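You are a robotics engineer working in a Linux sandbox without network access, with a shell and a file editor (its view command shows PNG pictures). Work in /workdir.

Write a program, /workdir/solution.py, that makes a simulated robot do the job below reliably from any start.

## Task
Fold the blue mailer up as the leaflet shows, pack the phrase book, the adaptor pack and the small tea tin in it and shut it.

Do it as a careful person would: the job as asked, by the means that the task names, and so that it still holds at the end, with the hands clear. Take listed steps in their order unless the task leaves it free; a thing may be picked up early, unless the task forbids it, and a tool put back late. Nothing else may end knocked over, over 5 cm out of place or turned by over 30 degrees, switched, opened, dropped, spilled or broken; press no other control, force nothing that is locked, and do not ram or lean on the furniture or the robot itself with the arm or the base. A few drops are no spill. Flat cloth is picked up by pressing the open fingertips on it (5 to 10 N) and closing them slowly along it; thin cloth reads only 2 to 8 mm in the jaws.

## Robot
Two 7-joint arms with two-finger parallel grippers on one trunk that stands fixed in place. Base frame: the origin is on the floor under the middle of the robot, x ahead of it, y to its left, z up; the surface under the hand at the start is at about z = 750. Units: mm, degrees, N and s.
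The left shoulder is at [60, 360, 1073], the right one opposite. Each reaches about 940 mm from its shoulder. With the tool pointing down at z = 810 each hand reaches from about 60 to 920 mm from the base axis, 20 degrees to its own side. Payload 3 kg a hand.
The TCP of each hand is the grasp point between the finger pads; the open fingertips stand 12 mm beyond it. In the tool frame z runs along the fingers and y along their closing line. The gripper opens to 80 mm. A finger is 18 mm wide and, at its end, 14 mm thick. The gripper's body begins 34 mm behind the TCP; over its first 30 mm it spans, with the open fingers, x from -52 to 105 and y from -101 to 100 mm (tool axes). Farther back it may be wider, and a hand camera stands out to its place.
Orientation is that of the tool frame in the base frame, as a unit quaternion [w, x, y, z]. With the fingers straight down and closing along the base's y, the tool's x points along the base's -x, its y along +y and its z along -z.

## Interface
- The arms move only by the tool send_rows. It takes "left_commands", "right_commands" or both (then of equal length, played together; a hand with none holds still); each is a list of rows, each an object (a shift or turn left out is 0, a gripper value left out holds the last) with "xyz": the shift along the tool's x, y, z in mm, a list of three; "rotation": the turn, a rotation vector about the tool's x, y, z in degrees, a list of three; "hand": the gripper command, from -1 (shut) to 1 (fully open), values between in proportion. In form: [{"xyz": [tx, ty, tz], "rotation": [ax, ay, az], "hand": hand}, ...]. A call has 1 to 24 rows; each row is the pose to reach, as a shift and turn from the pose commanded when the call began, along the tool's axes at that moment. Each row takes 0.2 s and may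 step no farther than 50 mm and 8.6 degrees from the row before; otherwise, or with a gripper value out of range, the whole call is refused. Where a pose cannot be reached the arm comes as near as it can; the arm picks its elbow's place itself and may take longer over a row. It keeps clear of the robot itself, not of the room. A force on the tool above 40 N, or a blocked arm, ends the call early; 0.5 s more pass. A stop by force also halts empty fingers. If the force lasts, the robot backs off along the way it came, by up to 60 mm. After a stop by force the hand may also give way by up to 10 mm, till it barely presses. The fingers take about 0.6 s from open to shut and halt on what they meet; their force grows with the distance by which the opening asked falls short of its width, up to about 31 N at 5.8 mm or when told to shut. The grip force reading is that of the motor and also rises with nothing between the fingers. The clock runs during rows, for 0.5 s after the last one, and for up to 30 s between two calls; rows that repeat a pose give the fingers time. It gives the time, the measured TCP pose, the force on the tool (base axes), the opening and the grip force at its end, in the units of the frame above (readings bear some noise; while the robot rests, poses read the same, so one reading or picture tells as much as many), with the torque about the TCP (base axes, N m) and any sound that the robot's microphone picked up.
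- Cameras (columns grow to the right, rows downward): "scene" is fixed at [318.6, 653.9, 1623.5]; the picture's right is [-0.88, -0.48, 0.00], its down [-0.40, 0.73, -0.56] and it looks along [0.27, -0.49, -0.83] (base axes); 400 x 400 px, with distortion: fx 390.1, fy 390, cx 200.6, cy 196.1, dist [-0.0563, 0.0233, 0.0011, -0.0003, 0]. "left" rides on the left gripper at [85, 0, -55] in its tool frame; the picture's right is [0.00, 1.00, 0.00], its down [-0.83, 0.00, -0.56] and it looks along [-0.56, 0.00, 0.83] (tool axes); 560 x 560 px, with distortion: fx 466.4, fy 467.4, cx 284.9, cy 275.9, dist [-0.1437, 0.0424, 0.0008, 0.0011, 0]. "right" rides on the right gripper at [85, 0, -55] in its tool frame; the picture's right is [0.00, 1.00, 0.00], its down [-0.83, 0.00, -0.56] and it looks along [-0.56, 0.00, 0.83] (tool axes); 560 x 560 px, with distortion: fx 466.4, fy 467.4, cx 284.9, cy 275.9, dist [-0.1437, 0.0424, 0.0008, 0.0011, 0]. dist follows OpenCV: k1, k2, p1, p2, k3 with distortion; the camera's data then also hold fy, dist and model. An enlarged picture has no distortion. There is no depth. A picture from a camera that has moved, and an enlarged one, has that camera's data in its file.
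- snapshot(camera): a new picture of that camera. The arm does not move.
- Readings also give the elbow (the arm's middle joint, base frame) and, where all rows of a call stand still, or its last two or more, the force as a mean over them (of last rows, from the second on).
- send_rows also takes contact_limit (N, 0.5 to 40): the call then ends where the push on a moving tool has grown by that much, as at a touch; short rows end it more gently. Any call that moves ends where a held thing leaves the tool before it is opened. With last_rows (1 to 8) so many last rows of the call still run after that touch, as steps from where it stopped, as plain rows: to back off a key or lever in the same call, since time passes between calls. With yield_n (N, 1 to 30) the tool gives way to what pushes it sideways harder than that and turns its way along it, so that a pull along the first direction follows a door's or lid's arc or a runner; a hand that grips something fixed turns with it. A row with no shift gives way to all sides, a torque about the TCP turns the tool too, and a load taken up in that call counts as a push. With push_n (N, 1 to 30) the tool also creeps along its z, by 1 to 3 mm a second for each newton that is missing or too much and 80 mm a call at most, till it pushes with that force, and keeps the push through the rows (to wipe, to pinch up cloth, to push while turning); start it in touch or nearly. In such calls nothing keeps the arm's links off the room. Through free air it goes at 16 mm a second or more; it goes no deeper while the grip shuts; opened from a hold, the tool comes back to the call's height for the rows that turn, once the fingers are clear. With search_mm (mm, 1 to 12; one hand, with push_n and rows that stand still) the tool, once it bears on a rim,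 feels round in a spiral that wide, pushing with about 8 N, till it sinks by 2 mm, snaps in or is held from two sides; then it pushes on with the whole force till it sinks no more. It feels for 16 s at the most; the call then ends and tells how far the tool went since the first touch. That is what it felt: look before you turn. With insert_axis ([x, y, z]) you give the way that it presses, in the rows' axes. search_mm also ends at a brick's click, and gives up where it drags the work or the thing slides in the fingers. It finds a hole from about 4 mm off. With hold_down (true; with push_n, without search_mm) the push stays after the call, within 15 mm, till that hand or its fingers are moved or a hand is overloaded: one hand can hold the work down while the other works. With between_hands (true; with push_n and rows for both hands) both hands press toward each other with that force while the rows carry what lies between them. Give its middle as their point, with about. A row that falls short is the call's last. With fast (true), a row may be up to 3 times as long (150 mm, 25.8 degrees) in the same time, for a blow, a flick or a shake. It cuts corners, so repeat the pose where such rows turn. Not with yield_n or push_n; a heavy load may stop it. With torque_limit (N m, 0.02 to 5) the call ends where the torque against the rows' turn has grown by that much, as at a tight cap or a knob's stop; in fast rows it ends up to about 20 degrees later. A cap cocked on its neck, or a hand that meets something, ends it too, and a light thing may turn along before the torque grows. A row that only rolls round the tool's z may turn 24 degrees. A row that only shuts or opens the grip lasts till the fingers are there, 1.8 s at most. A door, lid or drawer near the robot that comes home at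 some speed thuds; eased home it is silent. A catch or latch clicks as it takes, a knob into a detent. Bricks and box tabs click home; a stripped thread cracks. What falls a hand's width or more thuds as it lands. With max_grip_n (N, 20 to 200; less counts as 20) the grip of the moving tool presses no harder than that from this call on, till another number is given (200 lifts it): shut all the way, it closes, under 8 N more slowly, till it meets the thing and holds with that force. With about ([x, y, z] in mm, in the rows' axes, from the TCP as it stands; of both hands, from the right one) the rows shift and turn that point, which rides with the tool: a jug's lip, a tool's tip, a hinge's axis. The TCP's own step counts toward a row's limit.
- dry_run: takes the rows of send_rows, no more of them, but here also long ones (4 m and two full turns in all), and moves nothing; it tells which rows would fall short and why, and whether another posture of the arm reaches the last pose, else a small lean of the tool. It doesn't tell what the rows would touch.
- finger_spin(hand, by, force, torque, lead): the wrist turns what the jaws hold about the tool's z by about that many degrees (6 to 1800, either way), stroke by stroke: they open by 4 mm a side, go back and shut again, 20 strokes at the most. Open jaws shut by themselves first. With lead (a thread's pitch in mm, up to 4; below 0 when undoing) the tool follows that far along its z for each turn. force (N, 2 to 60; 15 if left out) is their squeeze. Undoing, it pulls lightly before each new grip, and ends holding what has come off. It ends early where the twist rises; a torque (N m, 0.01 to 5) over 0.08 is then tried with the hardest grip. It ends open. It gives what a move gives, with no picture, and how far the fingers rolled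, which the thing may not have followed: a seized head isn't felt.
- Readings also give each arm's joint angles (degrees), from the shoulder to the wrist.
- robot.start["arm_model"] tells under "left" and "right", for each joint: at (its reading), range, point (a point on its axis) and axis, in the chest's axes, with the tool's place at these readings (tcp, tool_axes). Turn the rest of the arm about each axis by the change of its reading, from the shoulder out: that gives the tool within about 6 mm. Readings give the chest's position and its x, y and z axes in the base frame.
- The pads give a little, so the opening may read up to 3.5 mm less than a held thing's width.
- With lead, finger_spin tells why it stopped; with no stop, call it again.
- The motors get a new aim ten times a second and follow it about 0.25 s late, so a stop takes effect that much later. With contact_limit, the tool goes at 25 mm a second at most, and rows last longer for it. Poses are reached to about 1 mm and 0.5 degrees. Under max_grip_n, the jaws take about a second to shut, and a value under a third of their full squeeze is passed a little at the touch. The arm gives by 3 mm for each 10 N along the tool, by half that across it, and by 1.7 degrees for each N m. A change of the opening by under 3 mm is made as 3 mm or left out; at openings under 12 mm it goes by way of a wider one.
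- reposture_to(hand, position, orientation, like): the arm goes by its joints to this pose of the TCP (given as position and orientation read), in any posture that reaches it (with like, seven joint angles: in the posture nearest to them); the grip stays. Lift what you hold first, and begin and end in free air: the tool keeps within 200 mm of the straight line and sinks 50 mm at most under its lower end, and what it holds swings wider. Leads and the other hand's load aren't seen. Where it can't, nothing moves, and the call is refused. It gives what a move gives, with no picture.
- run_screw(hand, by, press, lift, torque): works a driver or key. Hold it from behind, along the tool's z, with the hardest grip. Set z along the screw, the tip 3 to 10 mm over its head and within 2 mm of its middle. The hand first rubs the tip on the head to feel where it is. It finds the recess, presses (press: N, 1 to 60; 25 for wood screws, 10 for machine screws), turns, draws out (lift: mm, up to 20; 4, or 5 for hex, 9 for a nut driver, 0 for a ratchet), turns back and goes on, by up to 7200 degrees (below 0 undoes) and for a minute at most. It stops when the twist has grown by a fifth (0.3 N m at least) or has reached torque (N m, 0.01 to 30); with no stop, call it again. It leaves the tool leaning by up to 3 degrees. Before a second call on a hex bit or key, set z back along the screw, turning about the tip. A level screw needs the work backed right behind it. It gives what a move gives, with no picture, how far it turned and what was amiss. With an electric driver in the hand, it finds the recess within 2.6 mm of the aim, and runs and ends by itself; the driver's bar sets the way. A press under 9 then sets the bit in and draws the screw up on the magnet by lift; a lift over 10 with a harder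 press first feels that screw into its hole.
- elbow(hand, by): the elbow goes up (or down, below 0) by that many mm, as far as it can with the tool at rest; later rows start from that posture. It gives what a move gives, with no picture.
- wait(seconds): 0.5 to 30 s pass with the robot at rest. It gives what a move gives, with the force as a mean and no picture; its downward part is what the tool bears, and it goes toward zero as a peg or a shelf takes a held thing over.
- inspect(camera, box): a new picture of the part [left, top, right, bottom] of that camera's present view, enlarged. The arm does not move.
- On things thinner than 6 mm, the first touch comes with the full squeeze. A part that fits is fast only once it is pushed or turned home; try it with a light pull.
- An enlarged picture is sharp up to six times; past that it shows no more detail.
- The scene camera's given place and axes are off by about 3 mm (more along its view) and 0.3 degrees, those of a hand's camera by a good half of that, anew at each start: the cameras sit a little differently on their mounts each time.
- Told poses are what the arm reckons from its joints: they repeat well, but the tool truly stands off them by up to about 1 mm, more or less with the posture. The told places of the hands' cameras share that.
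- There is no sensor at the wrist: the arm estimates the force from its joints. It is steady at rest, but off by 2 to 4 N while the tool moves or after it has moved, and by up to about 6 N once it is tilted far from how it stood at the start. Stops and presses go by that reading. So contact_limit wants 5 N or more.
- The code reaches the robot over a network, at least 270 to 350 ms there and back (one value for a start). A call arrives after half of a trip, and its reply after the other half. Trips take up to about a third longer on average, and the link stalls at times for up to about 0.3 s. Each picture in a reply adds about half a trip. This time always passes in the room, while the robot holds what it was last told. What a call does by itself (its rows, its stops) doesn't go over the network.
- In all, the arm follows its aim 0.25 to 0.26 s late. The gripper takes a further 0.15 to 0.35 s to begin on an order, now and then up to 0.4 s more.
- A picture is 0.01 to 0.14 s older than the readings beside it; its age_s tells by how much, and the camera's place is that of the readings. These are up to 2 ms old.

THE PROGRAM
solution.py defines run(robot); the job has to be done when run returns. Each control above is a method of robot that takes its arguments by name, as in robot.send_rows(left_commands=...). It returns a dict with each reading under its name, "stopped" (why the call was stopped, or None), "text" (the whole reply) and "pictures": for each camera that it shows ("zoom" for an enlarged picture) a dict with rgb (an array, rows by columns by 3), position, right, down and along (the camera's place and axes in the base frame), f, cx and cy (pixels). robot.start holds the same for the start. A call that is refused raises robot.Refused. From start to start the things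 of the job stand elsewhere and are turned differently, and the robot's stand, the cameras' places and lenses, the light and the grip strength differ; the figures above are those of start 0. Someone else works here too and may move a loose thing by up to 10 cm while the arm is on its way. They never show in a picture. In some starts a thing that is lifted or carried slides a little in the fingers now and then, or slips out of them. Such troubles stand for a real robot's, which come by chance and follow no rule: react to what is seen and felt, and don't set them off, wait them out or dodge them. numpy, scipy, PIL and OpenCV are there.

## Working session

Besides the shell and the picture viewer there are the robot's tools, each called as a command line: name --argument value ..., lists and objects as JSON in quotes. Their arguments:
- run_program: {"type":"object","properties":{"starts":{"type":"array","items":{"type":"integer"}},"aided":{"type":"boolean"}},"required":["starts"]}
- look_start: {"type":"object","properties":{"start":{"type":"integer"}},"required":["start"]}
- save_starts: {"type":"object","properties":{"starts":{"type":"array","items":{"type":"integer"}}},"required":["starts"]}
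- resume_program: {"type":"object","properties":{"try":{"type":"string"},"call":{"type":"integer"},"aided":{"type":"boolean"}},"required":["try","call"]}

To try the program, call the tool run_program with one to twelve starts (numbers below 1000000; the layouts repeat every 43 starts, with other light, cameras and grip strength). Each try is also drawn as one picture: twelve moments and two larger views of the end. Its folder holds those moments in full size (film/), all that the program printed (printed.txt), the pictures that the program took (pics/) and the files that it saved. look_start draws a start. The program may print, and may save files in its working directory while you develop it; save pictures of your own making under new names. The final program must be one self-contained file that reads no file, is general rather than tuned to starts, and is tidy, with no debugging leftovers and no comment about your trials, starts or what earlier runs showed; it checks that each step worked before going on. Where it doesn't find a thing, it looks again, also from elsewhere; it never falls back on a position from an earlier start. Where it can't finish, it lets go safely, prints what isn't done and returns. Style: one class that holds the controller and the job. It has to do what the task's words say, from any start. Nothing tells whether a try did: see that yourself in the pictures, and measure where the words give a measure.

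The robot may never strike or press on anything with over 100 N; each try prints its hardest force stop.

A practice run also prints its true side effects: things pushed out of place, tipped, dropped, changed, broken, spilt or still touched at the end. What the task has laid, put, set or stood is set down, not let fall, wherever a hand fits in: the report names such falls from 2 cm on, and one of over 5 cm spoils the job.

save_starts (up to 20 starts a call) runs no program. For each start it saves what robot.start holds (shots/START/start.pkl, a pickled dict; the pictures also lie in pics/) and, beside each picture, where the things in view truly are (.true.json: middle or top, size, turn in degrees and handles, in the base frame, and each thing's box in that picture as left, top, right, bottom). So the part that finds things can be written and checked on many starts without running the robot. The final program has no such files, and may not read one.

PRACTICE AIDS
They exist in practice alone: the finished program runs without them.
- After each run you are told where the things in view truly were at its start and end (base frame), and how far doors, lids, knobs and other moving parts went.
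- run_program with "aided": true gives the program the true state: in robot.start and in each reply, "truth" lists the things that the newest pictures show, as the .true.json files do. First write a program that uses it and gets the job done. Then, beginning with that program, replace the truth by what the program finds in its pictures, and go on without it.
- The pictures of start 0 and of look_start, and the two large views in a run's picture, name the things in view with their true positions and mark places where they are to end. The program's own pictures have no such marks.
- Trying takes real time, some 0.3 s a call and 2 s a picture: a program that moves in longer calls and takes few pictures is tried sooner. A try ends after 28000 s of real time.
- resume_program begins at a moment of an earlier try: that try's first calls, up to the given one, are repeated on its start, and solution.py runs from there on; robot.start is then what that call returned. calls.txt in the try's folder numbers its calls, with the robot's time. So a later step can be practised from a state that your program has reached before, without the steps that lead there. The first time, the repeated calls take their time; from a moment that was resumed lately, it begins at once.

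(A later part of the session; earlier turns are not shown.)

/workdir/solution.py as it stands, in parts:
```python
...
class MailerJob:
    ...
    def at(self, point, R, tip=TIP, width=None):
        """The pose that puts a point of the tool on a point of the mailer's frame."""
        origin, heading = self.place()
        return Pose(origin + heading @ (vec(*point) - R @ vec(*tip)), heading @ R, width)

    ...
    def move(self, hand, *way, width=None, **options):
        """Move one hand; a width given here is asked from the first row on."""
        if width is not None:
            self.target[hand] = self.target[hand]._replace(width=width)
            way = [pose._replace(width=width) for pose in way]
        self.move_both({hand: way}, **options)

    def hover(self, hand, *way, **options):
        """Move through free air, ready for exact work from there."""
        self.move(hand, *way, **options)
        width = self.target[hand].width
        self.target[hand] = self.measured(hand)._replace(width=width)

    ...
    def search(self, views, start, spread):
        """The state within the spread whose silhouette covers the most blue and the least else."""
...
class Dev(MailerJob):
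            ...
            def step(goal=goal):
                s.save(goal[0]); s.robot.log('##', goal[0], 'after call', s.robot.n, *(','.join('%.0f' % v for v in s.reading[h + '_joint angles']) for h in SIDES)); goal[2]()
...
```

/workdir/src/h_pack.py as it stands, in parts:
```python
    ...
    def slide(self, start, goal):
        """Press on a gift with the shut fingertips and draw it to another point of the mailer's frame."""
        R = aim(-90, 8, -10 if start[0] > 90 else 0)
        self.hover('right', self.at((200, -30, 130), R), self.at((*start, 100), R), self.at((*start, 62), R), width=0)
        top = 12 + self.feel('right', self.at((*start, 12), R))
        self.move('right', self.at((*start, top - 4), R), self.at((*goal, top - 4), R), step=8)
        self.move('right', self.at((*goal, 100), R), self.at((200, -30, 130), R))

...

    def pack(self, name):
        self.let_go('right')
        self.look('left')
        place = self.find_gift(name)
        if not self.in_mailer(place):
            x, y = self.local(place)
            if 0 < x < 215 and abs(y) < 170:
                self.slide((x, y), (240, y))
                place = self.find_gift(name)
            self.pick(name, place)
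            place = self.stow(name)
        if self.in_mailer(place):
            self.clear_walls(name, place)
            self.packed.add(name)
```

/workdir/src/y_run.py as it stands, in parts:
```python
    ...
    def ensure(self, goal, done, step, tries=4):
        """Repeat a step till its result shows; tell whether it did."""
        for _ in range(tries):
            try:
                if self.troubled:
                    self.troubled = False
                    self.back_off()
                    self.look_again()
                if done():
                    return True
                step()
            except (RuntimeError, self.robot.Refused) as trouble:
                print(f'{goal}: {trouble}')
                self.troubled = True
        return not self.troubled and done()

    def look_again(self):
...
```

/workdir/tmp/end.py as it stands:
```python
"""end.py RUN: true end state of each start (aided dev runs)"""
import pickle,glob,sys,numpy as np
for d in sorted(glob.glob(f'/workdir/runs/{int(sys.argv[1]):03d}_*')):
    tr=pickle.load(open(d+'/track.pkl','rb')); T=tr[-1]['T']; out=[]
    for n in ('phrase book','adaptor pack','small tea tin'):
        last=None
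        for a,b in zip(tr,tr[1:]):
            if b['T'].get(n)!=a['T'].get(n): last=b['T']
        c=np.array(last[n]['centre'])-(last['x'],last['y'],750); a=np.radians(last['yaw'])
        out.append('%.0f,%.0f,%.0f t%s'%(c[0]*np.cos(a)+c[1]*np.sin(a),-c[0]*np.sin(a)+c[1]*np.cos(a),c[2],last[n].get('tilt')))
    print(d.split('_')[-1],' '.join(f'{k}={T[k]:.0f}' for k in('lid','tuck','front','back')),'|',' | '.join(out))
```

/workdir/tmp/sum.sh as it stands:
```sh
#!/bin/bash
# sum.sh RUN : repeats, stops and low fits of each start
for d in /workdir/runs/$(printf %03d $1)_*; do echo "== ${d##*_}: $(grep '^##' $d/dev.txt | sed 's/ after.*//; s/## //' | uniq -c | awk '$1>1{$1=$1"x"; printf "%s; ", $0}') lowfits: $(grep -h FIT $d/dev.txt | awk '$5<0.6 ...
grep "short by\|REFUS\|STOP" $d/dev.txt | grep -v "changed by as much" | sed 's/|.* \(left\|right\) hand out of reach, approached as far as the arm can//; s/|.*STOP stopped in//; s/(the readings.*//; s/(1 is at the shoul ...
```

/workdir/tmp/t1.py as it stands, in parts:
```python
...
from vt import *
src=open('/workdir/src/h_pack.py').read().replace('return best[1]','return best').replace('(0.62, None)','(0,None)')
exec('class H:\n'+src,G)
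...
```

```bash
cd /workdir; python tmp/end.py 97; N=0 tmp/sum.sh 97 | sed 's/[0-9]x bring the blank to the work place; //' | cut -c1-150; for s in 18 19 24; do grep -B1 "passed its limit" runs/097_start$s/dev.txt | cut -c1-150; done
```

```text
start0 lid=91 tuck=88 front=89 back=91 | 34,-8,11 t0 | -34,-12,12 t0 | 29,-11,27 t0
start15 lid=91 tuck=88 front=89 back=91 | 35,-3,11 t0 | -33,-5,12 t0 | 31,-5,27 t0
start16 lid=91 tuck=88 front=89 back=91 | 34,-5,11 t0 | -33,-3,12 t0 | 29,-6,27 t0
start17 lid=92 tuck=88 front=89 back=91 | 35,-5,11 t0 | -34,-4,12 t0 | 28,-7,27 t0
start18 lid=92 tuck=88 front=89 back=91 | 40,-6,11 t0 | -32,-7,12 t0 | 29,-7,27 t0
start19 lid=90 tuck=90 front=89 back=91 | 33,-5,11 t0 | -35,-8,12 t0 | 27,-5,27 t0
start2 lid=91 tuck=88 front=89 back=91 | 38,-6,11 t0 | -35,-3,12 t0 | 29,-4,27 t0
start21 lid=91 tuck=88 front=89 back=91 | 37,-3,11 t0 | -32,-3,12 t0 | 32,-4,27 t0
start22 lid=92 tuck=88 front=89 back=91 | 38,-7,11 t0 | -32,-9,12 t0 | 31,-7,27 t0
start24 lid=91 tuck=88 front=89 back=91 | 37,-4,11 t0 | -31,-6,12 t0 | 30,-3,27 t0
start26 lid=92 tuck=88 front=89 back=91 | 42,-2,11 t0 | -32,-6,12 t0 | 29,-8,27 t0
start29 lid=92 tuck=88 front=89 back=91 | 36,-6,11 t0 | -32,-8,12 t0 | 31,-7,27 t0
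== start0:  lowfits: 
== start15:  lowfits: 382:0.30 382:0.32 
== start16:  lowfits: 
== start17: 2x pack the adaptor pack;  lowfits: 
== start18: 2x lift the front wall;  lowfits: 59:0.65 59:0.44 59:0.44 59:0.65 396:0.33 
== start19: 2x fold the left wing;  lowfits: 179:0.65 
== start2:  lowfits: 366:0.32 
== start21:  lowfits: 364:0.13 
== start22:  lowfits: 
== start24: 2x turn the mailer;  lowfits: 
== start26: 2x pack the small tea tin;  lowfits: 
== start29:  lowfits: 193:0.66 193:0.62 193:0.67 193:0.61 
41 84s lift_edge:787<lift_front:795  lF-5,1,21 R5 e1,-4,1 F0,-9,1 w62.1 g0 | -0,1,0,-0,0 
42 88s lift_edge:788<lift_front:795  lF-1,0,4 R15 e1,-12,-5 F1,-1,-1 w63.2 g0 | 1,3,0,-0,0 fw=17 STOP stopped in row 14 (left hand): the force on the 
282 623s clamp:717<clamp_for_lid:1063  R3 e-0,-1,0 F-1,-0,1 w29.5 g0 | 2,-0,0,0,0 fw=89 bw=90 rlw=64
283 624s grip:309<pinch:314  R1 e0,0,1 F-1,0,1 w2.9 g40 | 2,1,1,0,0 fw=89 bw=90 rlw=64 STOP stopped in row 1 (right hand): the force on the tool passe
127 282s clamp:717<turn_round:746  R3 e-0,-0,-0 F1,2,0 w30.0 g0 | -1,2,0,-0,0 fw=85 bw=82 l=-12 rbe=-5
128 283s grip:309<pinch:314  R1 e0,-0,0 F1,2,-1 w3.8 g0 | -0,0,0,-0,0 fw=85 bw=81 l=-12 rbe=-5 STOP stopped in row 1 (right hand): the force on the to
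```

```bash
cd /workdir; python - <<'E'
p='/workdir/src/y_run.py'; s=open(p).read()
s=s.replace("        for _ in range(tries):\n            try:","        for attempt in range(tries + 1):\n            try:")
s=s.replace("                    return True\n                step()\n","                    return True\n                if attempt < tries:\n                    step()\n")
s=s.replace("        return not self.troubled and done()\n","        return False\n")
open(p,'w').write(s)
p='/workdir/src/h_pack.py'; s=open(p).read()
s=s.replace("""        self.hover('right', self.at((200, -30, 130), R), self.at((*start, 100), R), self.at((*start, 62), R), width=0)
""","""        aside = self.at((200, -30, 130), R)
        self.hover('right', aside, self.at((*start, 100), R), self.at((*start, 62), R), width=0)
""").replace("self.move('right', self.at((*goal, 100), R), self.at((200, -30, 130), R))","self.move('right', self.at((*goal, 100), R), aside)")
s=s.replace("""    def pack(self, name):
""","""    def pack(self, name):
        \"\"\"Find a gift and put it in; one that lies too near the box for the gripper is drawn away first.\"\"\"
""")
open(p,'w').write(s)
E
python tmp/dry.py X=465 "only=('none',)"; python tmp/mk.py final; python - <<'E'
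import ast,re,collections
s=open('/workdir/solution.py').read(); t=ast.parse(s)
names=collections.Counter(re.findall(r'[A-Za-z_]\w*',s))
for n in ast.walk(t):
    if isinstance(n,ast.FunctionDef) and names[n.name]<2: print('unused',n.name)
    if isinstance(n,ast.Name) and isinstance(n.ctx,ast.Store) and names[n.id]<2: print('unused',n.id)
print(max(map(len,s.split('\n'))), [l for l in s.split('\n') if re.search(r'open\(|pickle|truth|import ',l)])
E
grep -n "#" solution.py | grep -v -- "-----"; grep -c "print(" solution.py; sed -n '/def ensure/,/return False/p' solution.py; cp solution.py tmp/final_v1.py
```

```text
The mailer is folded, packed and shut.
time 782 calls 310
unused __init__
119 ['from collections import namedtuple', 'from contextlib import suppress', 'import cv2', 'import numpy as np', 'from scipy.spatial.transform import Rotation']
37:# A pattern lists patches (x, y, half width, half length, shade); one without a length is a disc.
38:# A slot gives x and z in the mailer and the hand's tilt that keeps the gripper off the near wall.
1011:        # The tabs drag on the floor; rocking the jaws lets the inner wall ride up till it is flat.
3
    def ensure(self, goal, done, step, tries=4):
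        """Repeat a step till its result shows; tell whether it did."""
        for attempt in range(tries + 1):
            try:
                if self.troubled:
                    self.troubled = False
                    self.back_off()
                    self.look_again()
                if done():
                    return True
                if attempt < tries:
                    step()
            except (RuntimeError, self.robot.Refused) as trouble:
                print(f'{goal}: {trouble}')
                self.troubled = True
        return False
```

run_program --starts '[30,31,32,33,34,35,36,37,38,39]'

```text
start 30: the program ran to its end; ended at 921 s after 434 calls; force stops 0; side effects: none; picture: runs/098_start30/film.png
truly, at the start (base frame, mm): blue mailer middle [541.0, 31.0, 751.0], turned -110.0 degrees; phrase book middle [636.0, -246.0, 762.0], turned 43.0 degrees; blue mailer inside top [545.0, 30.0, 753.0], turned -110.0 degrees; adaptor pack middle [698.0, -320.0, 763.0], turned 36.0 degrees; small tea tin middle [751.0, -382.0, 762.0], turned 40.0 degrees; blue mailer left outer wall middle [583.0, 147.0, 751.0], turned to -0.0 degrees (shut 90.0, open 0.0); blue mailer left wall top middle [594.0, 177.0, 751.0], turned to 0.0 degrees (shut 90.0, open 0.0); blue mailer left front ear middle [501.0, 168.0, 751.0], turned to -0.0 degrees (shut 90.0, open 0.0); blue mailer left inner wall middle [604.0, 207.0, 751.0], turned to 0.0 degrees (shut 90.0, open 0.0); blue mailer left back ear middle [659.0, 111.0, 751.0], turned to 0.0 degrees (shut 90.0, open 0.0); blue mailer front wall middle [461.0, 60.0, 751.0], turned to 0.0 degrees (shut 90.0, open 0.0); blue mailer back wall middle [622.0, 2.0, 751.0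], turned to -0.0 degrees (shut 90.0, open 0.0); blue mailer left lid wing middle [736.0, 71.0, 751.0], turned to 0.0 degrees (shut 90.0, open 0.0); blue mailer lid middle [701.0, -26.0, 751.0], turned to -0.0 degrees (shut 90.0, open 0.0); blue mailer right outer wall middle [500.0, -84.0, 751.0], turned to -0.0 degrees (shut 90.0, open 0.0); blue mailer right front ear middle [423.0, -48.0, 751.0], turned to -0.0 degrees (shut 90.0, open 0.0)
truly, at the end (base frame, mm): blue mailer middle [455.0, 201.0, 751.0], turned -81.0 degrees; blue mailer right wall top middle [470.0, 112.0, 810.0], turned to 88.4 degrees (shut 90.0, open 0.0); blue mailer left wall top middle [440.0, 290.0, 810.0], turned to 89.6 degrees (shut 90.0, open 0.0); blue mailer right outer wall middle [470.0, 108.0, 781.0], turned to 89.5 degrees (shut 90.0, open 0.0); gift tray middle [686.0, -306.0, 754.0], turned 40.0 degrees; blue mailer right inner wall middle [469.0, 116.0, 781.0], turned to 90.9 degrees (shut 90.0, open 0.0); blue mailer right lid wing middle [469.0, 122.0, 786.0], turned to 95.7 degrees (shut 90.0, open 0.0); blue mailer left outer wall middle [440.0, 293.0, 781.0], turned to 89.5 degrees (shut 90.0, open 0.0); blue mailer left inner wall middle [441.0, 286.0, 781.0], turned to 89.6 degrees (shut 90.0, open 0.0); blue mailer left lid wing middle [443.0, 281.0, 786.0], turned to 92.5 degrees (shut 90.0, open 0.0); blue mailer lid middle [456.0, 201.0, 807.0], turned to 91.5 degrees (shut 90.0, open 0.0)
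truly, parts that move: blue mailer left outer wall turns from 90 (shut) to 0 (open) degrees: -0 at the start, -0.2 to 90.4 on the way, 89.5 at the end; blue mailer left wall top turns from 90 (shut) to 0 (open) degrees: 0 at the start, 0 to 97.9 on the way, 89.6 at the end; blue mailer left front ear turns from 90 (shut) to 0 (open) degrees: -0 at the start, -17.6 to 154 on the way, 89.5 at the end; blue mailer left inner wall turns from 90 (shut) to 0 (open) degrees: 0 at the start, -0.3 to 108.3 on the way, 89.6 at the end; blue mailer left back ear turns from 90 (shut) to 0 (open) degrees: 0 at the start, -16.5 to 149.3 on the way, 89.5 at the end; blue mailer front wall turns from 90 (shut) to 0 (open) degrees: 0 at the start, 0 to 144.2 on the way, 89.3 at the end; blue mailer back wall turns from 90 (shut) to 0 (open) degrees: -0 at the start, -0 to 143.5 on the way, 90.9 at the end; blue mailer left lid wing turns from 90 (shut) to 0 (open) degrees: 0 at the start, 0 to 155.7 on the way, 92.5 at the end
The mailer is folded, packed and shut.

start 31: the program ran to its end; ended at 876 s after 424 calls; force stops 0; side effects: none; picture: runs/098_start31/film.png
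truly, at the start (base frame, mm): blue mailer middle [521.0, 79.0, 751.0], turned 22.0 degrees; phrase book middle [664.0, -174.0, 762.0], turned 5.0 degrees; blue mailer inside top [520.0, 83.0, 753.0], turned 22.0 degrees; adaptor pack middle [668.0, -270.0, 763.0], turned -2.0 degrees; small tea tin middle [672.0, -352.0, 762.0], turned 2.0 degrees; blue mailer back wall middle [490.0, 159.0, 751.0], turned to -0.0 degrees (shut 90.0, open 0.0); gift tray middle [668.0, -252.0, 754.0], turned 2.0 degrees; blue mailer right back ear middle [597.0, 200.0, 751.0], turned to 0.0 degrees (shut 90.0, open 0.0); blue mailer lid middle [459.0, 237.0, 751.0], turned to -0.0 degrees (shut 90.0, open 0.0); blue mailer right lid wing middle [554.0, 276.0, 751.0], turned to 0.0 degrees (shut 90.0, open 0.0); blue mailer right outer wall middle [635.0, 124.0, 751.0], turned to -0.0 degrees (shut 90.0, open 0.0); blue mailer left back ear middle [383.0, 115.0, 751.0], turned to 0.0 degrees (shut 90.0, open 0.0); blue mailer right wall top middle [665.0, 136.0, 751.0], turned to 0.0 degrees (shut 90.0, open 0.0); blue mailer left lid wing middle [362.0, 199.0, 751.0], turned to 0.0 degrees (shut 90.0, open 0.0); blue mailer tuck flap middle [429.0, 311.0, 751.0], turned to -0.0 degrees (shut 90.0, open 0.0); blue mailer right inner wall middle [695.0, 148.0, 751.0], turned to 0.0 degrees (shut 90.0, open 0.0)
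truly, at the end (base frame, mm): blue mailer middle [456.0, 211.0, 751.0], turned -81.0 degrees; gift tray middle [668.0, -252.0, 754.0], turned 2.0 degrees; blue mailer left wall top middle [443.0, 300.0, 809.0], turned to 92.0 degrees (shut 90.0, open 0.0); blue mailer right wall top middle [470.0, 122.0, 810.0], turned to 87.0 degrees (shut 90.0, open 0.0); blue mailer left outer wall middle [442.0, 303.0, 781.0], turned to 89.5 degrees (shut 90.0, open 0.0); blue mailer right outer wall middle [471.0, 118.0, 781.0], turned to 89.5 degrees (shut 90.0, open 0.0); blue mailer left inner wall middle [443.0, 296.0, 781.0], turned to 87.3 degrees (shut 90.0, open 0.0); blue mailer right inner wall middle [469.0, 125.0, 781.0], turned to 92.3 degrees (shut 90.0, open 0.0); blue mailer left lid wing middle [445.0, 290.0, 786.0], turned to 94.4 degrees (shut 90.0, open 0.0); blue mailer right lid wing middle [469.0, 131.0, 786.0], turned to 92.5 degrees (shut 90.0, open 0.0)
truly, parts that move: blue mailer back wall turns from 90 (shut) to 0 (open) degrees: -0 at the start, -0 to 145.1 on the way, 91 at the end; blue mailer right back ear turns from 90 (shut) to 0 (open) degrees: 0 at the start, -20.6 to 150.1 on the way, 89.5 at the end; blue mailer lid turns from 90 (shut) to 0 (open) degrees: -0 at the start, -65.3 to 91.5 on the way, 91.5 at the end; blue mailer right lid wing turns from 90 (shut) to 0 (open) degrees: 0 at the start, -9 to 155.9 on the way, 92.5 at the end; blue mailer right outer wall turns from 90 (shut) to 0 (open) degrees: -0 at the start, -0 to 90.5 on the way, 89.5 at the end; blue mailer left back ear turns from 90 (shut) to 0 (open) degrees: 0 at the start, -20.6 to 151.2 on the way, 89.5 at the end; blue mailer right wall top turns from 90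 (shut) to 0 (open) degrees: 0 at the start, 0 to 96.9 on the way, 87 at the end; blue mailer left lid wing turns from 90 (shut) to 0 (open) degrees: 0 at the start, 0 to 158.8 on the way, 94.4 at the end
The mailer is folded, packed and shut.

start 32: the program ran to its end; ended at 942 s after 432 calls; force stops 0; side effects: none; picture: runs/098_start32/film.png
truly, at the start (base frame, mm): blue mailer middle [569.0, 246.0, 751.0], turned -123.0 degrees; phrase book middle [614.0, -191.0, 762.0], turned 102.0 degrees; blue mailer inside top [572.0, 243.0, 753.0], turned -123.0 degrees; adaptor pack middle [709.0, -175.0, 763.0], turned 95.0 degrees; small tea tin middle [790.0, -162.0, 762.0], turned 99.0 degrees; blue mailer left outer wall middle [637.0, 348.0, 751.0], turned to -0.0 degrees (shut 90.0, open 0.0); blue mailer left front ear middle [562.0, 388.0, 751.0], turned to -0.0 degrees (shut 90.0, open 0.0); blue mailer left wall top middle [654.0, 375.0, 751.0], turned to 0.0 degrees (shut 90.0, open 0.0); blue mailer front wall middle [498.0, 293.0, 751.0], turned to 0.0 degrees (shut 90.0, open 0.0); blue mailer left back ear middle [703.0, 295.0, 751.0], turned to 0.0 degrees (shut 90.0, open 0.0); blue mailer back wall middle [641.0, 198.0, 751.0], turned to -0.0 degrees (shut 90.0, open 0.0); blue mailer left inner wall middle [672.0, 401.0, 751.0], turned to 0.0 degrees (shut 90.0, open 0.0); blue mailer right outer wall middle [502.0, 143.0, 751.0], turned to -0.0 degrees (shut 90.0, open 0.0); blue mailer left lid wing middle [768.0, 238.0, 751.0], turned to 0.0 degrees (shut 90.0, open 0.0); blue mailer lid middle [710.0, 152.0, 751.0], turned to -0.0 degrees (shut 90.0, open 0.0); blue mailer right front ear middle [436.0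, 196.0, 751.0], turned to -0.0 degrees (shut 90.0, open 0.0)
truly, at the end (base frame, mm): blue mailer middle [472.0, 205.0, 751.0], turned -82.0 degrees; gift tray middle [691.0, -178.0, 754.0], turned 99.0 degrees; blue mailer right wall top middle [484.0, 116.0, 810.0], turned to 85.8 degrees (shut 90.0, open 0.0); blue mailer left wall top middle [459.0, 295.0, 809.0], turned to 91.6 degrees (shut 90.0, open 0.0); blue mailer right outer wall middle [484.0, 112.0, 781.0], turned to 89.5 degrees (shut 90.0, open 0.0); blue mailer left outer wall middle [459.0, 298.0, 781.0], turned to 89.5 degrees (shut 90.0, open 0.0); blue mailer right inner wall middle [483.0, 120.0, 782.0], turned to 93.5 degrees (shut 90.0, open 0.0); blue mailer right lid wing middle [483.0, 125.0, 786.0], turned to 94.0 degrees (shut 90.0, open 0.0); blue mailer left inner wall middle [460.0, 291.0, 781.0], turned to 87.7 degrees (shut 90.0, open 0.0); blue mailer left lid wing middle [461.0, 287.0, 786.0], turned to 88.9 degrees (shut 90.0, open 0.0)
truly, parts that move: blue mailer left outer wall turns from 90 (shut) to 0 (open) degrees: -0 at the start, -0.2 to 90.4 on the way, 89.5 at the end; blue mailer left front ear turns from 90 (shut) to 0 (open) degrees: -0 at the start, -14.7 to 155.2 on the way, 89.5 at the end; blue mailer left wall top turns from 90 (shut) to 0 (open) degrees: 0 at the start, 0 to 97.6 on the way, 91.6 at the end; blue mailer front wall turns from 90 (shut) to 0 (open) degrees: 0 at the start, 0 to 143.4 on the way, 89.3 at the end; blue mailer left back ear turns from 90 (shut) to 0 (open) degrees: 0 at the start, -17.4 to 150.7 on the way, 89.5 at the end; blue mailer back wall turns from 90 (shut) to 0 (open) degrees: -0 at the start, -0 to 143.9 on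 the way, 91 at the end; blue mailer left inner wall turns from 90 (shut) to 0 (open) degrees: 0 at the start, -1.2 to 110.6 on the way, 87.7 at the end; blue mailer right outer wall turns from 90 (shut) to 0 (open) degrees: -0 at the start, -0 to 90.4 on the way, 89.5 at the end
The mailer is folded, packed and shut.

start 33: the program ran to its end; ended at 936 s after 427 calls; force stops 0; side effects: none; picture: runs/098_start33/film.png
truly, at the start (base frame, mm): blue mailer middle [511.0, 118.0, 751.0], turned -108.0 degrees; phrase book middle [477.0, -255.0, 762.0], turned 104.0 degrees; blue mailer inside top [514.0, 117.0, 753.0], turned -108.0 degrees; adaptor pack middle [572.0, -237.0, 763.0], turned 97.0 degrees; small tea tin middle [652.0, -222.0, 762.0], turned 101.0 degrees; blue mailer back wall middle [592.0, 92.0, 751.0], turned to -0.0 degrees (shut 90.0, open 0.0); blue mailer left back ear middle [626.0, 201.0, 751.0], turned to 0.0 degrees (shut 90.0, open 0.0); blue mailer left outer wall middle [549.0, 235.0, 751.0], turned to -0.0 degrees (shut 90.0, open 0.0); blue mailer lid middle [672.0, 66.0, 751.0], turned to -0.0 degrees (shut 90.0, open 0.0); blue mailer right back ear middle [555.0, -17.0, 751.0], turned to 0.0 degrees (shut 90.0, open 0.0); blue mailer front wall middle [430.0, 145.0, 751.0], turned to 0.0 degrees (shut 90.0, open 0.0); blue mailer right outer wall middle [473.0, 2.0, 751.0], turned to -0.0 degrees (shut 90.0, open 0.0); blue mailer left wall top middle [559.0, 266.0, 751.0], turned to 0.0 degrees (shut 90.0, open 0.0); blue mailer left lid wing middle [705.0, 163.0, 751.0], turned to 0.0 degrees (shut 90.0, open 0.0); blue mailer right lid wing middle [640.0, -33.0, 751.0], turned to 0.0 degrees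 (shut 90.0, open 0.0); blue mailer left front ear middle [466.0, 254.0, 751.0], turned to -0.0 degrees (shut 90.0, open 0.0)
truly, at the end (base frame, mm): blue mailer middle [451.0, 208.0, 751.0], turned -79.0 degrees; gift tray middle [554.0, -241.0, 754.0], turned 101.0 degrees; blue mailer right wall top middle [468.0, 120.0, 809.0], turned to 90.8 degrees (shut 90.0, open 0.0); blue mailer left wall top middle [435.0, 297.0, 809.0], turned to 92.7 degrees (shut 90.0, open 0.0); blue mailer right outer wall middle [468.0, 116.0, 781.0], turned to 89.5 degrees (shut 90.0, open 0.0); blue mailer left outer wall middle [434.0, 300.0, 781.0], turned to 89.5 degrees (shut 90.0, open 0.0); blue mailer right inner wall middle [467.0, 123.0, 781.0], turned to 88.5 degrees (shut 90.0, open 0.0); blue mailer right lid wing middle [466.0, 130.0, 786.0], turned to 94.9 degrees (shut 90.0, open 0.0); blue mailer left inner wall middle [435.0, 293.0, 781.0], turned to 86.6 degrees (shut 90.0, open 0.0); blue mailer left lid wing middle [437.0, 288.0, 786.0], turned to 94.0 degrees (shut 90.0, open 0.0)
truly, parts that move: blue mailer back wall turns from 90 (shut) to 0 (open) degrees: -0 at the start, -0 to 144.5 on the way, 91 at the end; blue mailer left back ear turns from 90 (shut) to 0 (open) degrees: 0 at the start, -18.9 to 148.2 on the way, 89.5 at the end; blue mailer left outer wall turns from 90 (shut) to 0 (open) degrees: -0 at the start, -3.6 to 90.4 on the way, 89.5 at the end; blue mailer lid turns from 90 (shut) to 0 (open) degrees: -0 at the start, -64.9 to 91.5 on the way, 91.5 at the end; blue mailer right back ear turns from 90 (shut) to 0 (open) degrees: 0 at the start, -18.9 to 151.1 on the way, 89.5 at the end; blue mailer front wall turns from 90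 (shut) to 0 (open) degrees: 0 at the start, 0 to 143.8 on the way, 89.3 at the end; blue mailer right outer wall turns from 90 (shut) to 0 (open) degrees: -0 at the start, -0 to 90.4 on the way, 89.5 at the end; blue mailer left wall top turns from 90 (shut) to 0 (open) degrees: 0 at the start, 0 to 98.6 on the way, 92.7 at the end
The mailer is folded, packed and shut.

start 34: the program ran to its end; ended at 927 s after 434 calls; force stops 0; side effects: none; picture: runs/098_start34/film.png
truly, at the start (base frame, mm): blue mailer middle [441.0, 169.0, 751.0], turned -113.0 degrees; phrase book middle [621.0, -316.0, 762.0], turned -165.0 degrees; blue mailer inside top [444.0, 167.0, 753.0], turned -113.0 degrees; adaptor pack middle [601.0, -222.0, 763.0], turned -172.0 degrees; small tea tin middle [583.0, -142.0, 762.0], turned -168.0 degrees; gift tray middle [605.0, -239.0, 754.0], turned -168.0 degrees; blue mailer left back ear middle [563.0, 242.0, 751.0], turned to 0.0 degrees (shut 90.0, open 0.0); blue mailer left outer wall middle [489.0, 282.0, 751.0], turned to -0.0 degrees (shut 90.0, open 0.0); blue mailer left wall top middle [501.0, 311.0, 751.0], turned to 0.0 degrees (shut 90.0, open 0.0); blue mailer left inner wall middle [514.0, 341.0, 751.0], turned to 0.0 degrees (shut 90.0, open 0.0); blue mailer left lid wing middle [638.0, 197.0, 751.0], turned to 0.0 degrees (shut 90.0, open 0.0); blue mailer back wall middle [520.0, 135.0, 751.0], turned to -0.0 degrees (shut 90.0, open 0.0); blue mailer left front ear middle [408.0, 307.0, 751.0], turned to -0.0 degrees (shut 90.0, open 0.0); blue mailer lid middle [597.0, 103.0, 751.0], turned to -0.0 degrees (shut 90.0, open 0.0); blue mailer front wall middle [362.0, 202.0, 751.0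], turned to 0.0 degrees (shut 90.0, open 0.0); blue mailer tuck flap middle [671.0, 71.0, 751.0], turned to -0.0 degrees (shut 90.0, open 0.0)
truly, at the end (base frame, mm): blue mailer middle [461.0, 206.0, 751.0], turned -82.0 degrees; gift tray middle [605.0, -240.0, 754.0], turned -168.0 degrees; blue mailer right wall top middle [473.0, 116.0, 810.0], turned to 89.3 degrees (shut 90.0, open 0.0); blue mailer left wall top middle [449.0, 295.0, 809.0], turned to 90.5 degrees (shut 90.0, open 0.0); blue mailer right outer wall middle [473.0, 113.0, 781.0], turned to 89.5 degrees (shut 90.0, open 0.0); blue mailer left outer wall middle [448.0, 298.0, 781.0], turned to 89.5 degrees (shut 90.0, open 0.0); blue mailer right inner wall middle [472.0, 120.0, 781.0], turned to 90.0 degrees (shut 90.0, open 0.0); blue mailer right lid wing middle [472.0, 126.0, 786.0], turned to 95.1 degrees (shut 90.0, open 0.0); blue mailer left inner wall middle [449.0, 291.0, 781.0], turned to 88.8 degrees (shut 90.0, open 0.0); blue mailer left lid wing middle [450.0, 286.0, 786.0], turned to 93.2 degrees (shut 90.0, open 0.0)
truly, parts that move: blue mailer left back ear turns from 90 (shut) to 0 (open) degrees: 0 at the start, -14.9 to 149.5 on the way, 89.5 at the end; blue mailer left outer wall turns from 90 (shut) to 0 (open) degrees: -0 at the start, -0.2 to 90.4 on the way, 89.5 at the end; blue mailer left wall top turns from 90 (shut) to 0 (open) degrees: 0 at the start, 0 to 98.4 on the way, 90.5 at the end; blue mailer left inner wall turns from 90 (shut) to 0 (open) degrees: 0 at the start, 0 to 100.6 on the way, 88.8 at the end; blue mailer left lid wing turns from 90 (shut) to 0 (open) degrees: 0 at the start, 0 to 156.6 on the way, 93.2 at the end; blue mailer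 back wall turns from 90 (shut) to 0 (open) degrees: -0 at the start, -0 to 143.2 on the way, 91.1 at the end; blue mailer left front ear turns from 90 (shut) to 0 (open) degrees: -0 at the start, -16.4 to 151.8 on the way, 89.5 at the end; blue mailer lid turns from 90 (shut) to 0 (open) degrees: -0 at the start, -64.7 to 91.3 on the way, 91.3 at the end
The mailer is folded, packed and shut.

start 35: the program ran to its end; ended at 990 s after 467 calls; force stops 0; side effects: none; picture: runs/098_start35/film.png
truly, at the start (base frame, mm): blue mailer middle [587.0, 98.0, 751.0], turned -95.0 degrees; phrase book middle [693.0, -186.0, 762.0], turned -43.0 degrees; blue mailer inside top [591.0, 98.0, 753.0], turned -95.0 degrees; adaptor pack middle [624.0, -253.0, 763.0], turned -50.0 degrees; small tea tin middle [565.0, -310.0, 762.0], turned -46.0 degrees; blue mailer left back ear middle [680.0, 206.0, 751.0], turned to 0.0 degrees (shut 90.0, open 0.0); blue mailer left outer wall middle [597.0, 221.0, 751.0], turned to -0.0 degrees (shut 90.0, open 0.0); blue mailer left wall top middle [599.0, 253.0, 751.0], turned to 0.0 degrees (shut 90.0, open 0.0); blue mailer left inner wall middle [602.0, 285.0, 751.0], turned to 0.0 degrees (shut 90.0, open 0.0); blue mailer left lid wing middle [765.0, 188.0, 751.0], turned to 0.0 degrees (shut 90.0, open 0.0); blue mailer back wall middle [672.0, 91.0, 751.0], turned to -0.0 degrees (shut 90.0, open 0.0); blue mailer left front ear middle [512.0, 220.0, 751.0], turned to -0.0 degrees (shut 90.0, open 0.0); blue mailer lid middle [756.0, 85.0, 751.0], turned to -0.0 degrees (shut 90.0, open 0.0); blue mailer front wall middle [502.0, 105.0, 751.0], turned to 0.0 degrees (shut 90.0, open 0.0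); blue mailer tuck flap middle [836.0, 78.0, 751.0], turned to -0.0 degrees (shut 90.0, open 0.0); blue mailer right back ear middle [661.0, -23.0, 751.0], turned to 0.0 degrees (shut 90.0, open 0.0)
truly, at the end (base frame, mm): blue mailer middle [554.0, 203.0, 751.0], turned -83.0 degrees; gift tray middle [638.0, -235.0, 754.0], turned -46.0 degrees; blue mailer right wall top middle [566.0, 114.0, 810.0], turned to 87.2 degrees (shut 90.0, open 0.0); blue mailer left wall top middle [542.0, 293.0, 810.0], turned to 88.0 degrees (shut 90.0, open 0.0); blue mailer right outer wall middle [566.0, 110.0, 781.0], turned to 89.5 degrees (shut 90.0, open 0.0); blue mailer left outer wall middle [542.0, 296.0, 781.0], turned to 89.5 degrees (shut 90.0, open 0.0); blue mailer right inner wall middle [565.0, 118.0, 781.0], turned to 92.1 degrees (shut 90.0, open 0.0); blue mailer right lid wing middle [565.0, 124.0, 786.0], turned to 95.6 degrees (shut 90.0, open 0.0); blue mailer left inner wall middle [543.0, 289.0, 781.0], turned to 91.2 degrees (shut 90.0, open 0.0); blue mailer left lid wing middle [544.0, 284.0, 786.0], turned to 91.9 degrees (shut 90.0, open 0.0)
truly, parts that move: blue mailer left back ear turns from 90 (shut) to 0 (open) degrees: 0 at the start, -18.3 to 149.6 on the way, 89.5 at the end; blue mailer left outer wall turns from 90 (shut) to 0 (open) degrees: -0 at the start, -0 to 90.4 on the way, 89.5 at the end; blue mailer left wall top turns from 90 (shut) to 0 (open) degrees: 0 at the start, 0 to 98.1 on the way, 88 at the end; blue mailer left inner wall turns from 90 (shut) to 0 (open) degrees: 0 at the start, 0 to 108.4 on the way, 91.2 at the end; blue mailer left lid wing turns from 90 (shut) to 0 (open) degrees: 0 at the start,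 0 to 154.8 on the way, 91.9 at the end; blue mailer back wall turns from 90 (shut) to 0 (open) degrees: -0 at the start, -0 to 144.3 on the way, 90.9 at the end; blue mailer left front ear turns from 90 (shut) to 0 (open) degrees: -0 at the start, -14.4 to 156.9 on the way, 89.5 at the end; blue mailer lid turns from 90 (shut) to 0 (open) degrees: -0 at the start, -66.4 to 91.5 on the way, 91.5 at the end
The mailer is folded, packed and shut.

start 36: the program ran to its end; ended at 925 s after 423 calls; force stops 0; side effects: none; picture: runs/098_start36/film.png
truly, at the start (base frame, mm): blue mailer middle [480.0, 45.0, 751.0], turned -71.0 degrees; phrase book middle [639.0, -289.0, 762.0], turned 133.0 degrees; blue mailer inside top [483.0, 47.0, 753.0], turned -71.0 degrees; adaptor pack middle [713.0, -228.0, 763.0], turned 126.0 degrees; small tea tin middle [776.0, -175.0, 762.0], turned 130.0 degrees; blue mailer left lid wing middle [606.0, 199.0, 751.0], turned to 0.0 degrees (shut 90.0, open 0.0); blue mailer left back ear middle [521.0, 182.0, 751.0], turned to 0.0 degrees (shut 90.0, open 0.0); blue mailer right inner wall middle [541.0, -131.0, 751.0], turned to 0.0 degrees (shut 90.0, open 0.0); blue mailer lid middle [639.0, 102.0, 751.0], turned to -0.0 degrees (shut 90.0, open 0.0); blue mailer back wall middle [560.0, 74.0, 751.0], turned to -0.0 degrees (shut 90.0, open 0.0); blue mailer right wall top middle [531.0, -101.0, 751.0], turned to 0.0 degrees (shut 90.0, open 0.0); blue mailer right front ear middle [438.0, -91.0, 751.0], turned to -0.0 degrees (shut 90.0, open 0.0); blue mailer left outer wall middle [439.0, 161.0, 751.0], turned to -0.0 degrees (shut 90.0, open 0.0); blue mailer left wall top middle [428.0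, 191.0, 751.0], turned to 0.0 degrees (shut 90.0, open 0.0); blue mailer tuck flap middle [715.0, 128.0, 751.0], turned to -0.0 degrees (shut 90.0, open 0.0); blue mailer right outer wall middle [520.0, -70.0, 751.0], turned to -0.0 degrees (shut 90.0, open 0.0)
truly, at the end (base frame, mm): blue mailer middle [456.0, 208.0, 751.0], turned -82.0 degrees; blue mailer right wall top middle [469.0, 118.0, 810.0], turned to 88.7 degrees (shut 90.0, open 0.0); blue mailer left wall top middle [444.0, 297.0, 810.0], turned to 90.3 degrees (shut 90.0, open 0.0); gift tray middle [698.0, -244.0, 754.0], turned 129.0 degrees; blue mailer right outer wall middle [470.0, 115.0, 781.0], turned to 89.5 degrees (shut 90.0, open 0.0); blue mailer left outer wall middle [443.0, 300.0, 781.0], turned to 89.5 degrees (shut 90.0, open 0.0); blue mailer right inner wall middle [469.0, 122.0, 781.0], turned to 90.6 degrees (shut 90.0, open 0.0); blue mailer right lid wing middle [469.0, 127.0, 786.0], turned to 92.8 degrees (shut 90.0, open 0.0); blue mailer left inner wall middle [444.0, 293.0, 781.0], turned to 89.0 degrees (shut 90.0, open 0.0); blue mailer left lid wing middle [446.0, 287.0, 786.0], turned to 94.6 degrees (shut 90.0, open 0.0)
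truly, parts that move: blue mailer left lid wing turns from 90 (shut) to 0 (open) degrees: 0 at the start, 0 to 159.1 on the way, 94.6 at the end; blue mailer left back ear turns from 90 (shut) to 0 (open) degrees: 0 at the start, -18.7 to 150.1 on the way, 89.5 at the end; blue mailer right inner wall turns from 90 (shut) to 0 (open) degrees: 0 at the start, 0 to 99.5 on the way, 90.6 at the end; blue mailer lid turns from 90 (shut) to 0 (open) degrees: -0 at the start, -64.7 to 91.4 on the way, 91.4 at the end; blue mailer back wall turns from 90 (shut) to 0 (open) degrees: -0 at the start, -0 to 144.4 on the way, 91 at the end; blue mailer right wall top turns from 90 (shut) to 0 (open) degrees: 0 at the start, 0 to 96.1 on the way, 88.7 at the end; blue mailer right front ear turns from 90 (shut) to 0 (open) degrees: -0 at the start, -13 to 153.7 on the way, 89.5 at the end; blue mailer left outer wall turns from 90 (shut) to 0 (open) degrees: -0 at the start, -0.2 to 90.5 on the way, 89.5 at the end
The mailer is folded, packed and shut.

start 37: the program ran to its end; ended at 896 s after 432 calls; force stops 0; side effects: none; picture: runs/098_start37/film.png
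truly, at the start (base frame, mm): blue mailer middle [487.0, 61.0, 751.0], turned -75.0 degrees; phrase book middle [610.0, -258.0, 762.0], turned -25.0 degrees; blue mailer inside top [491.0, 62.0, 753.0], turned -75.0 degrees; adaptor pack middle [566.0, -343.0, 763.0], turned -32.0 degrees; small tea tin middle [528.0, -416.0, 762.0], turned -28.0 degrees; gift tray middle [574.0, -327.0, 754.0], turned -28.0 degrees; blue mailer front wall middle [405.0, 38.0, 751.0], turned to 0.0 degrees (shut 90.0, open 0.0); blue mailer right outer wall middle [519.0, -57.0, 751.0], turned to -0.0 degrees (shut 90.0, open 0.0); blue mailer back wall middle [569.0, 84.0, 751.0], turned to -0.0 degrees (shut 90.0, open 0.0); blue mailer right front ear middle [436.0, -72.0, 751.0], turned to -0.0 degrees (shut 90.0, open 0.0); blue mailer right wall top middle [528.0, -88.0, 751.0], turned to 0.0 degrees (shut 90.0, open 0.0); blue mailer right back ear middle [599.0, -27.0, 751.0], turned to 0.0 degrees (shut 90.0, open 0.0); blue mailer right inner wall middle [537.0, -119.0, 751.0], turned to 0.0 degrees (shut 90.0, open 0.0); blue mailer left outer wall middle [454.0, 179.0, 751.0], turned to -0.0 degrees (shut 90.0, open 0.0); blue mailer left front ear middle [375.0, 149.0, 751.0], turned to -0.0 degrees (shut 90.0, open 0.0); blue mailer left back ear middle [537.0, 194.0, 751.0], turned to 0.0 degrees (shut 90.0, open 0.0)
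truly, at the end (base frame, mm): blue mailer middle [461.0, 207.0, 751.0], turned -81.0 degrees; gift tray middle [574.0, -327.0, 754.0], turned -28.0 degrees; blue mailer right wall top middle [475.0, 118.0, 810.0], turned to 87.5 degrees (shut 90.0, open 0.0); blue mailer left wall top middle [446.0, 296.0, 809.0], turned to 92.6 degrees (shut 90.0, open 0.0); blue mailer right outer wall middle [475.0, 115.0, 781.0], turned to 89.5 degrees (shut 90.0, open 0.0); blue mailer left outer wall middle [446.0, 300.0, 781.0], turned to 89.5 degrees (shut 90.0, open 0.0); blue mailer right inner wall middle [474.0, 122.0, 781.0], turned to 91.8 degrees (shut 90.0, open 0.0); blue mailer right lid wing middle [474.0, 128.0, 786.0], turned to 94.0 degrees (shut 90.0, open 0.0); blue mailer left inner wall middle [447.0, 292.0, 781.0], turned to 86.7 degrees (shut 90.0, open 0.0); blue mailer left lid wing middle [448.0, 286.0, 786.0], turned to 95.2 degrees (shut 90.0, open 0.0)
truly, parts that move: blue mailer front wall turns from 90 (shut) to 0 (open) degrees: 0 at the start, 0 to 143.9 on the way, 89.3 at the end; blue mailer right outer wall turns from 90 (shut) to 0 (open) degrees: -0 at the start, -0 to 90.5 on the way, 89.5 at the end; blue mailer back wall turns from 90 (shut) to 0 (open) degrees: -0 at the start, -0 to 144.2 on the way, 91 at the end; blue mailer right front ear turns from 90 (shut) to 0 (open) degrees: -0 at the start, -16.7 to 153.1 on the way, 89.5 at the end; blue mailer right wall top turns from 90 (shut) to 0 (open) degrees: 0 at the start, 0 to 96.3 on the way, 87.5 at the end; blue mailer right back ear turns from 90 (shut) to 0 (open) degrees: 0 at the start, -18.2 to 148.2 on the way, 89.5 at the end; blue mailer right inner wall turns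 from 90 (shut) to 0 (open) degrees: 0 at the start, -0.4 to 106.3 on the way, 91.8 at the end; blue mailer left outer wall turns from 90 (shut) to 0 (open) degrees: -0 at the start, -0.1 to 90.4 on the way, 89.5 at the end
The mailer is folded, packed and shut.

start 38: the program ran to its end; ended at 953 s after 439 calls; force stops 0; side effects: none; picture: runs/098_start38/film.png
truly, at the start (base frame, mm): blue mailer middle [447.0, 17.0, 751.0], turned -107.0 degrees; phrase book middle [605.0, -294.0, 762.0], turned 24.0 degrees; blue mailer inside top [450.0, 15.0, 753.0], turned -107.0 degrees; adaptor pack middle [639.0, -384.0, 763.0], turned 17.0 degrees; small tea tin middle [668.0, -460.0, 762.0], turned 21.0 degrees; leaflet middle [871.0, 203.0, 883.0], turned -79.0 degrees; blue mailer left lid wing middle [639.0, 67.0, 751.0], turned to 0.0 degrees (shut 90.0, open 0.0); blue mailer left back ear middle [560.0, 103.0, 751.0], turned to 0.0 degrees (shut 90.0, open 0.0); blue mailer right inner wall middle [393.0, -162.0, 751.0], turned to 0.0 degrees (shut 90.0, open 0.0); blue mailer lid middle [609.0, -32.0, 751.0], turned to -0.0 degrees (shut 90.0, open 0.0); blue mailer tuck flap middle [686.0, -55.0, 751.0], turned to -0.0 degrees (shut 90.0, open 0.0); blue mailer right wall top middle [402.0, -132.0, 751.0], turned to 0.0 degrees (shut 90.0, open 0.0); blue mailer back wall middle [529.0, -8.0, 751.0], turned to -0.0 degrees (shut 90.0, open 0.0); blue mailer left wall top middle [491.0, 165.0, 751.0], turned to 0.0 degrees (shut 90.0, open 0.0); blue mailer left inner wall middle [500.0, 195.0, 751.0], turned to 0.0 degrees (shut 90.0, open 0.0); blue mailer left outer wall middle [482.0, 134.0, 751.0], turned to -0.0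 degrees (shut 90.0, open 0.0)
truly, at the end (base frame, mm): blue mailer middle [455.0, 203.0, 751.0], turned -82.0 degrees; blue mailer right wall top middle [468.0, 113.0, 810.0], turned to 89.7 degrees (shut 90.0, open 0.0); gift tray middle [632.0, -362.0, 754.0], turned 21.0 degrees; blue mailer left wall top middle [443.0, 292.0, 810.0], turned to 89.4 degrees (shut 90.0, open 0.0); blue mailer right outer wall middle [468.0, 110.0, 781.0], turned to 89.5 degrees (shut 90.0, open 0.0); blue mailer right inner wall middle [467.0, 117.0, 781.0], turned to 89.6 degrees (shut 90.0, open 0.0); blue mailer right lid wing middle [467.0, 124.0, 786.0], turned to 95.6 degrees (shut 90.0, open 0.0); blue mailer left outer wall middle [442.0, 295.0, 781.0], turned to 89.5 degrees (shut 90.0, open 0.0); blue mailer left inner wall middle [443.0, 288.0, 781.0], turned to 89.9 degrees (shut 90.0, open 0.0); blue mailer left lid wing middle [444.0, 283.0, 786.0], turned to 91.5 degrees (shut 90.0, open 0.0); blue mailer lid middle [456.0, 203.0, 807.0], turned to 91.4 degrees (shut 90.0, open 0.0)
truly, parts that move: blue mailer left lid wing turns from 90 (shut) to 0 (open) degrees: 0 at the start, 0 to 154.4 on the way, 91.5 at the end; blue mailer left back ear turns from 90 (shut) to 0 (open) degrees: 0 at the start, -16.7 to 147.4 on the way, 89.5 at the end; blue mailer right inner wall turns from 90 (shut) to 0 (open) degrees: 0 at the start, -1.4 to 99.5 on the way, 89.6 at the end; blue mailer lid turns from 90 (shut) to 0 (open) degrees: -0 at the start, -65.6 to 91.4 on the way, 91.4 at the end; blue mailer tuck flap turns from 90 (shut) to 0 (open) degrees: -0 at the start, -35.4 to 124.9 on the way, 88.1 at the end; blue mailer right wall top turns from 90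 (shut) to 0 (open) degrees: 0 at the start, 0 to 98.4 on the way, 89.7 at the end; blue mailer back wall turns from 90 (shut) to 0 (open) degrees: -0 at the start, -0 to 143.6 on the way, 91 at the end; blue mailer left wall top turns from 90 (shut) to 0 (open) degrees: 0 at the start, 0 to 98.2 on the way, 89.4 at the end
The mailer is folded, packed and shut.

start 39: the program ran to its end; ended at 905 s after 426 calls; force stops 0; side effects: none; picture: runs/098_start39/film.png
truly, at the start (base frame, mm): blue mailer middle [465.0, 135.0, 751.0], turned -73.0 degrees; phrase book middle [456.0, -154.0, 762.0], turned 67.0 degrees; blue mailer inside top [469.0, 136.0, 753.0], turned -73.0 degrees; adaptor pack middle [542.0, -196.0, 763.0], turned 60.0 degrees; small tea tin middle [616.0, -231.0, 762.0], turned 64.0 degrees; blue mailer back wall middle [548.0, 159.0, 751.0], turned to -0.0 degrees (shut 90.0, open 0.0); blue mailer left back ear middle [513.0, 269.0, 751.0], turned to 0.0 degrees (shut 90.0, open 0.0); blue mailer left outer wall middle [430.0, 252.0, 751.0], turned to -0.0 degrees (shut 90.0, open 0.0); blue mailer left wall top middle [421.0, 283.0, 751.0], turned to 0.0 degrees (shut 90.0, open 0.0); blue mailer left lid wing middle [599.0, 283.0, 751.0], turned to 0.0 degrees (shut 90.0, open 0.0); blue mailer lid middle [628.0, 184.0, 751.0], turned to -0.0 degrees (shut 90.0, open 0.0); blue mailer left inner wall middle [412.0, 314.0, 751.0], turned to 0.0 degrees (shut 90.0, open 0.0); blue mailer front wall middle [384.0, 110.0, 751.0], turned to 0.0 degrees (shut 90.0, open 0.0); blue mailer left front ear middle [352.0, 221.0, 751.0], turned to -0.0 degrees (shut 90.0, open 0.0); gift tray middle [526.0, -188.0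, 754.0], turned 64.0 degrees; blue mailer right back ear middle [579.0, 49.0, 751.0], turned to 0.0 degrees (shut 90.0, open 0.0)
truly, at the end (base frame, mm): blue mailer middle [452.0, 209.0, 751.0], turned -82.0 degrees; gift tray middle [526.0, -188.0, 754.0], turned 64.0 degrees; blue mailer left wall top middle [440.0, 299.0, 809.0], turned to 90.8 degrees (shut 90.0, open 0.0); blue mailer right wall top middle [464.0, 120.0, 810.0], turned to 89.2 degrees (shut 90.0, open 0.0); blue mailer left outer wall middle [440.0, 302.0, 781.0], turned to 89.5 degrees (shut 90.0, open 0.0); blue mailer right outer wall middle [465.0, 117.0, 781.0], turned to 89.5 degrees (shut 90.0, open 0.0); blue mailer left inner wall middle [441.0, 295.0, 781.0], turned to 88.5 degrees (shut 90.0, open 0.0); blue mailer right inner wall middle [464.0, 124.0, 781.0], turned to 90.1 degrees (shut 90.0, open 0.0); blue mailer left lid wing middle [442.0, 289.0, 786.0], turned to 93.8 degrees (shut 90.0, open 0.0); blue mailer right lid wing middle [464.0, 129.0, 786.0], turned to 92.0 degrees (shut 90.0, open 0.0)
truly, parts that move: blue mailer back wall turns from 90 (shut) to 0 (open) degrees: -0 at the start, -0 to 143.6 on the way, 91 at the end; blue mailer left back ear turns from 90 (shut) to 0 (open) degrees: 0 at the start, -16.8 to 150.4 on the way, 89.5 at the end; blue mailer left outer wall turns from 90 (shut) to 0 (open) degrees: -0 at the start, -0.1 to 90.5 on the way, 89.5 at the end; blue mailer left wall top turns from 90 (shut) to 0 (open) degrees: 0 at the start, 0 to 97.8 on the way, 90.8 at the end; blue mailer left lid wing turns from 90 (shut) to 0 (open) degrees: 0 at the start, 0 to 157.5 on the way, 93.8 at the end; blue mailer lid turns from 90 (shut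) to 0 (open) degrees: -0 at the start, -64.4 to 91.5 on the way, 91.4 at the end; blue mailer left inner wall turns from 90 (shut) to 0 (open) degrees: 0 at the start, 0 to 110 on the way, 88.5 at the end; blue mailer front wall turns from 90 (shut) to 0 (open) degrees: 0 at the start, 0 to 143.9 on the way, 89.3 at the end
The mailer is folded, packed and shut.
```

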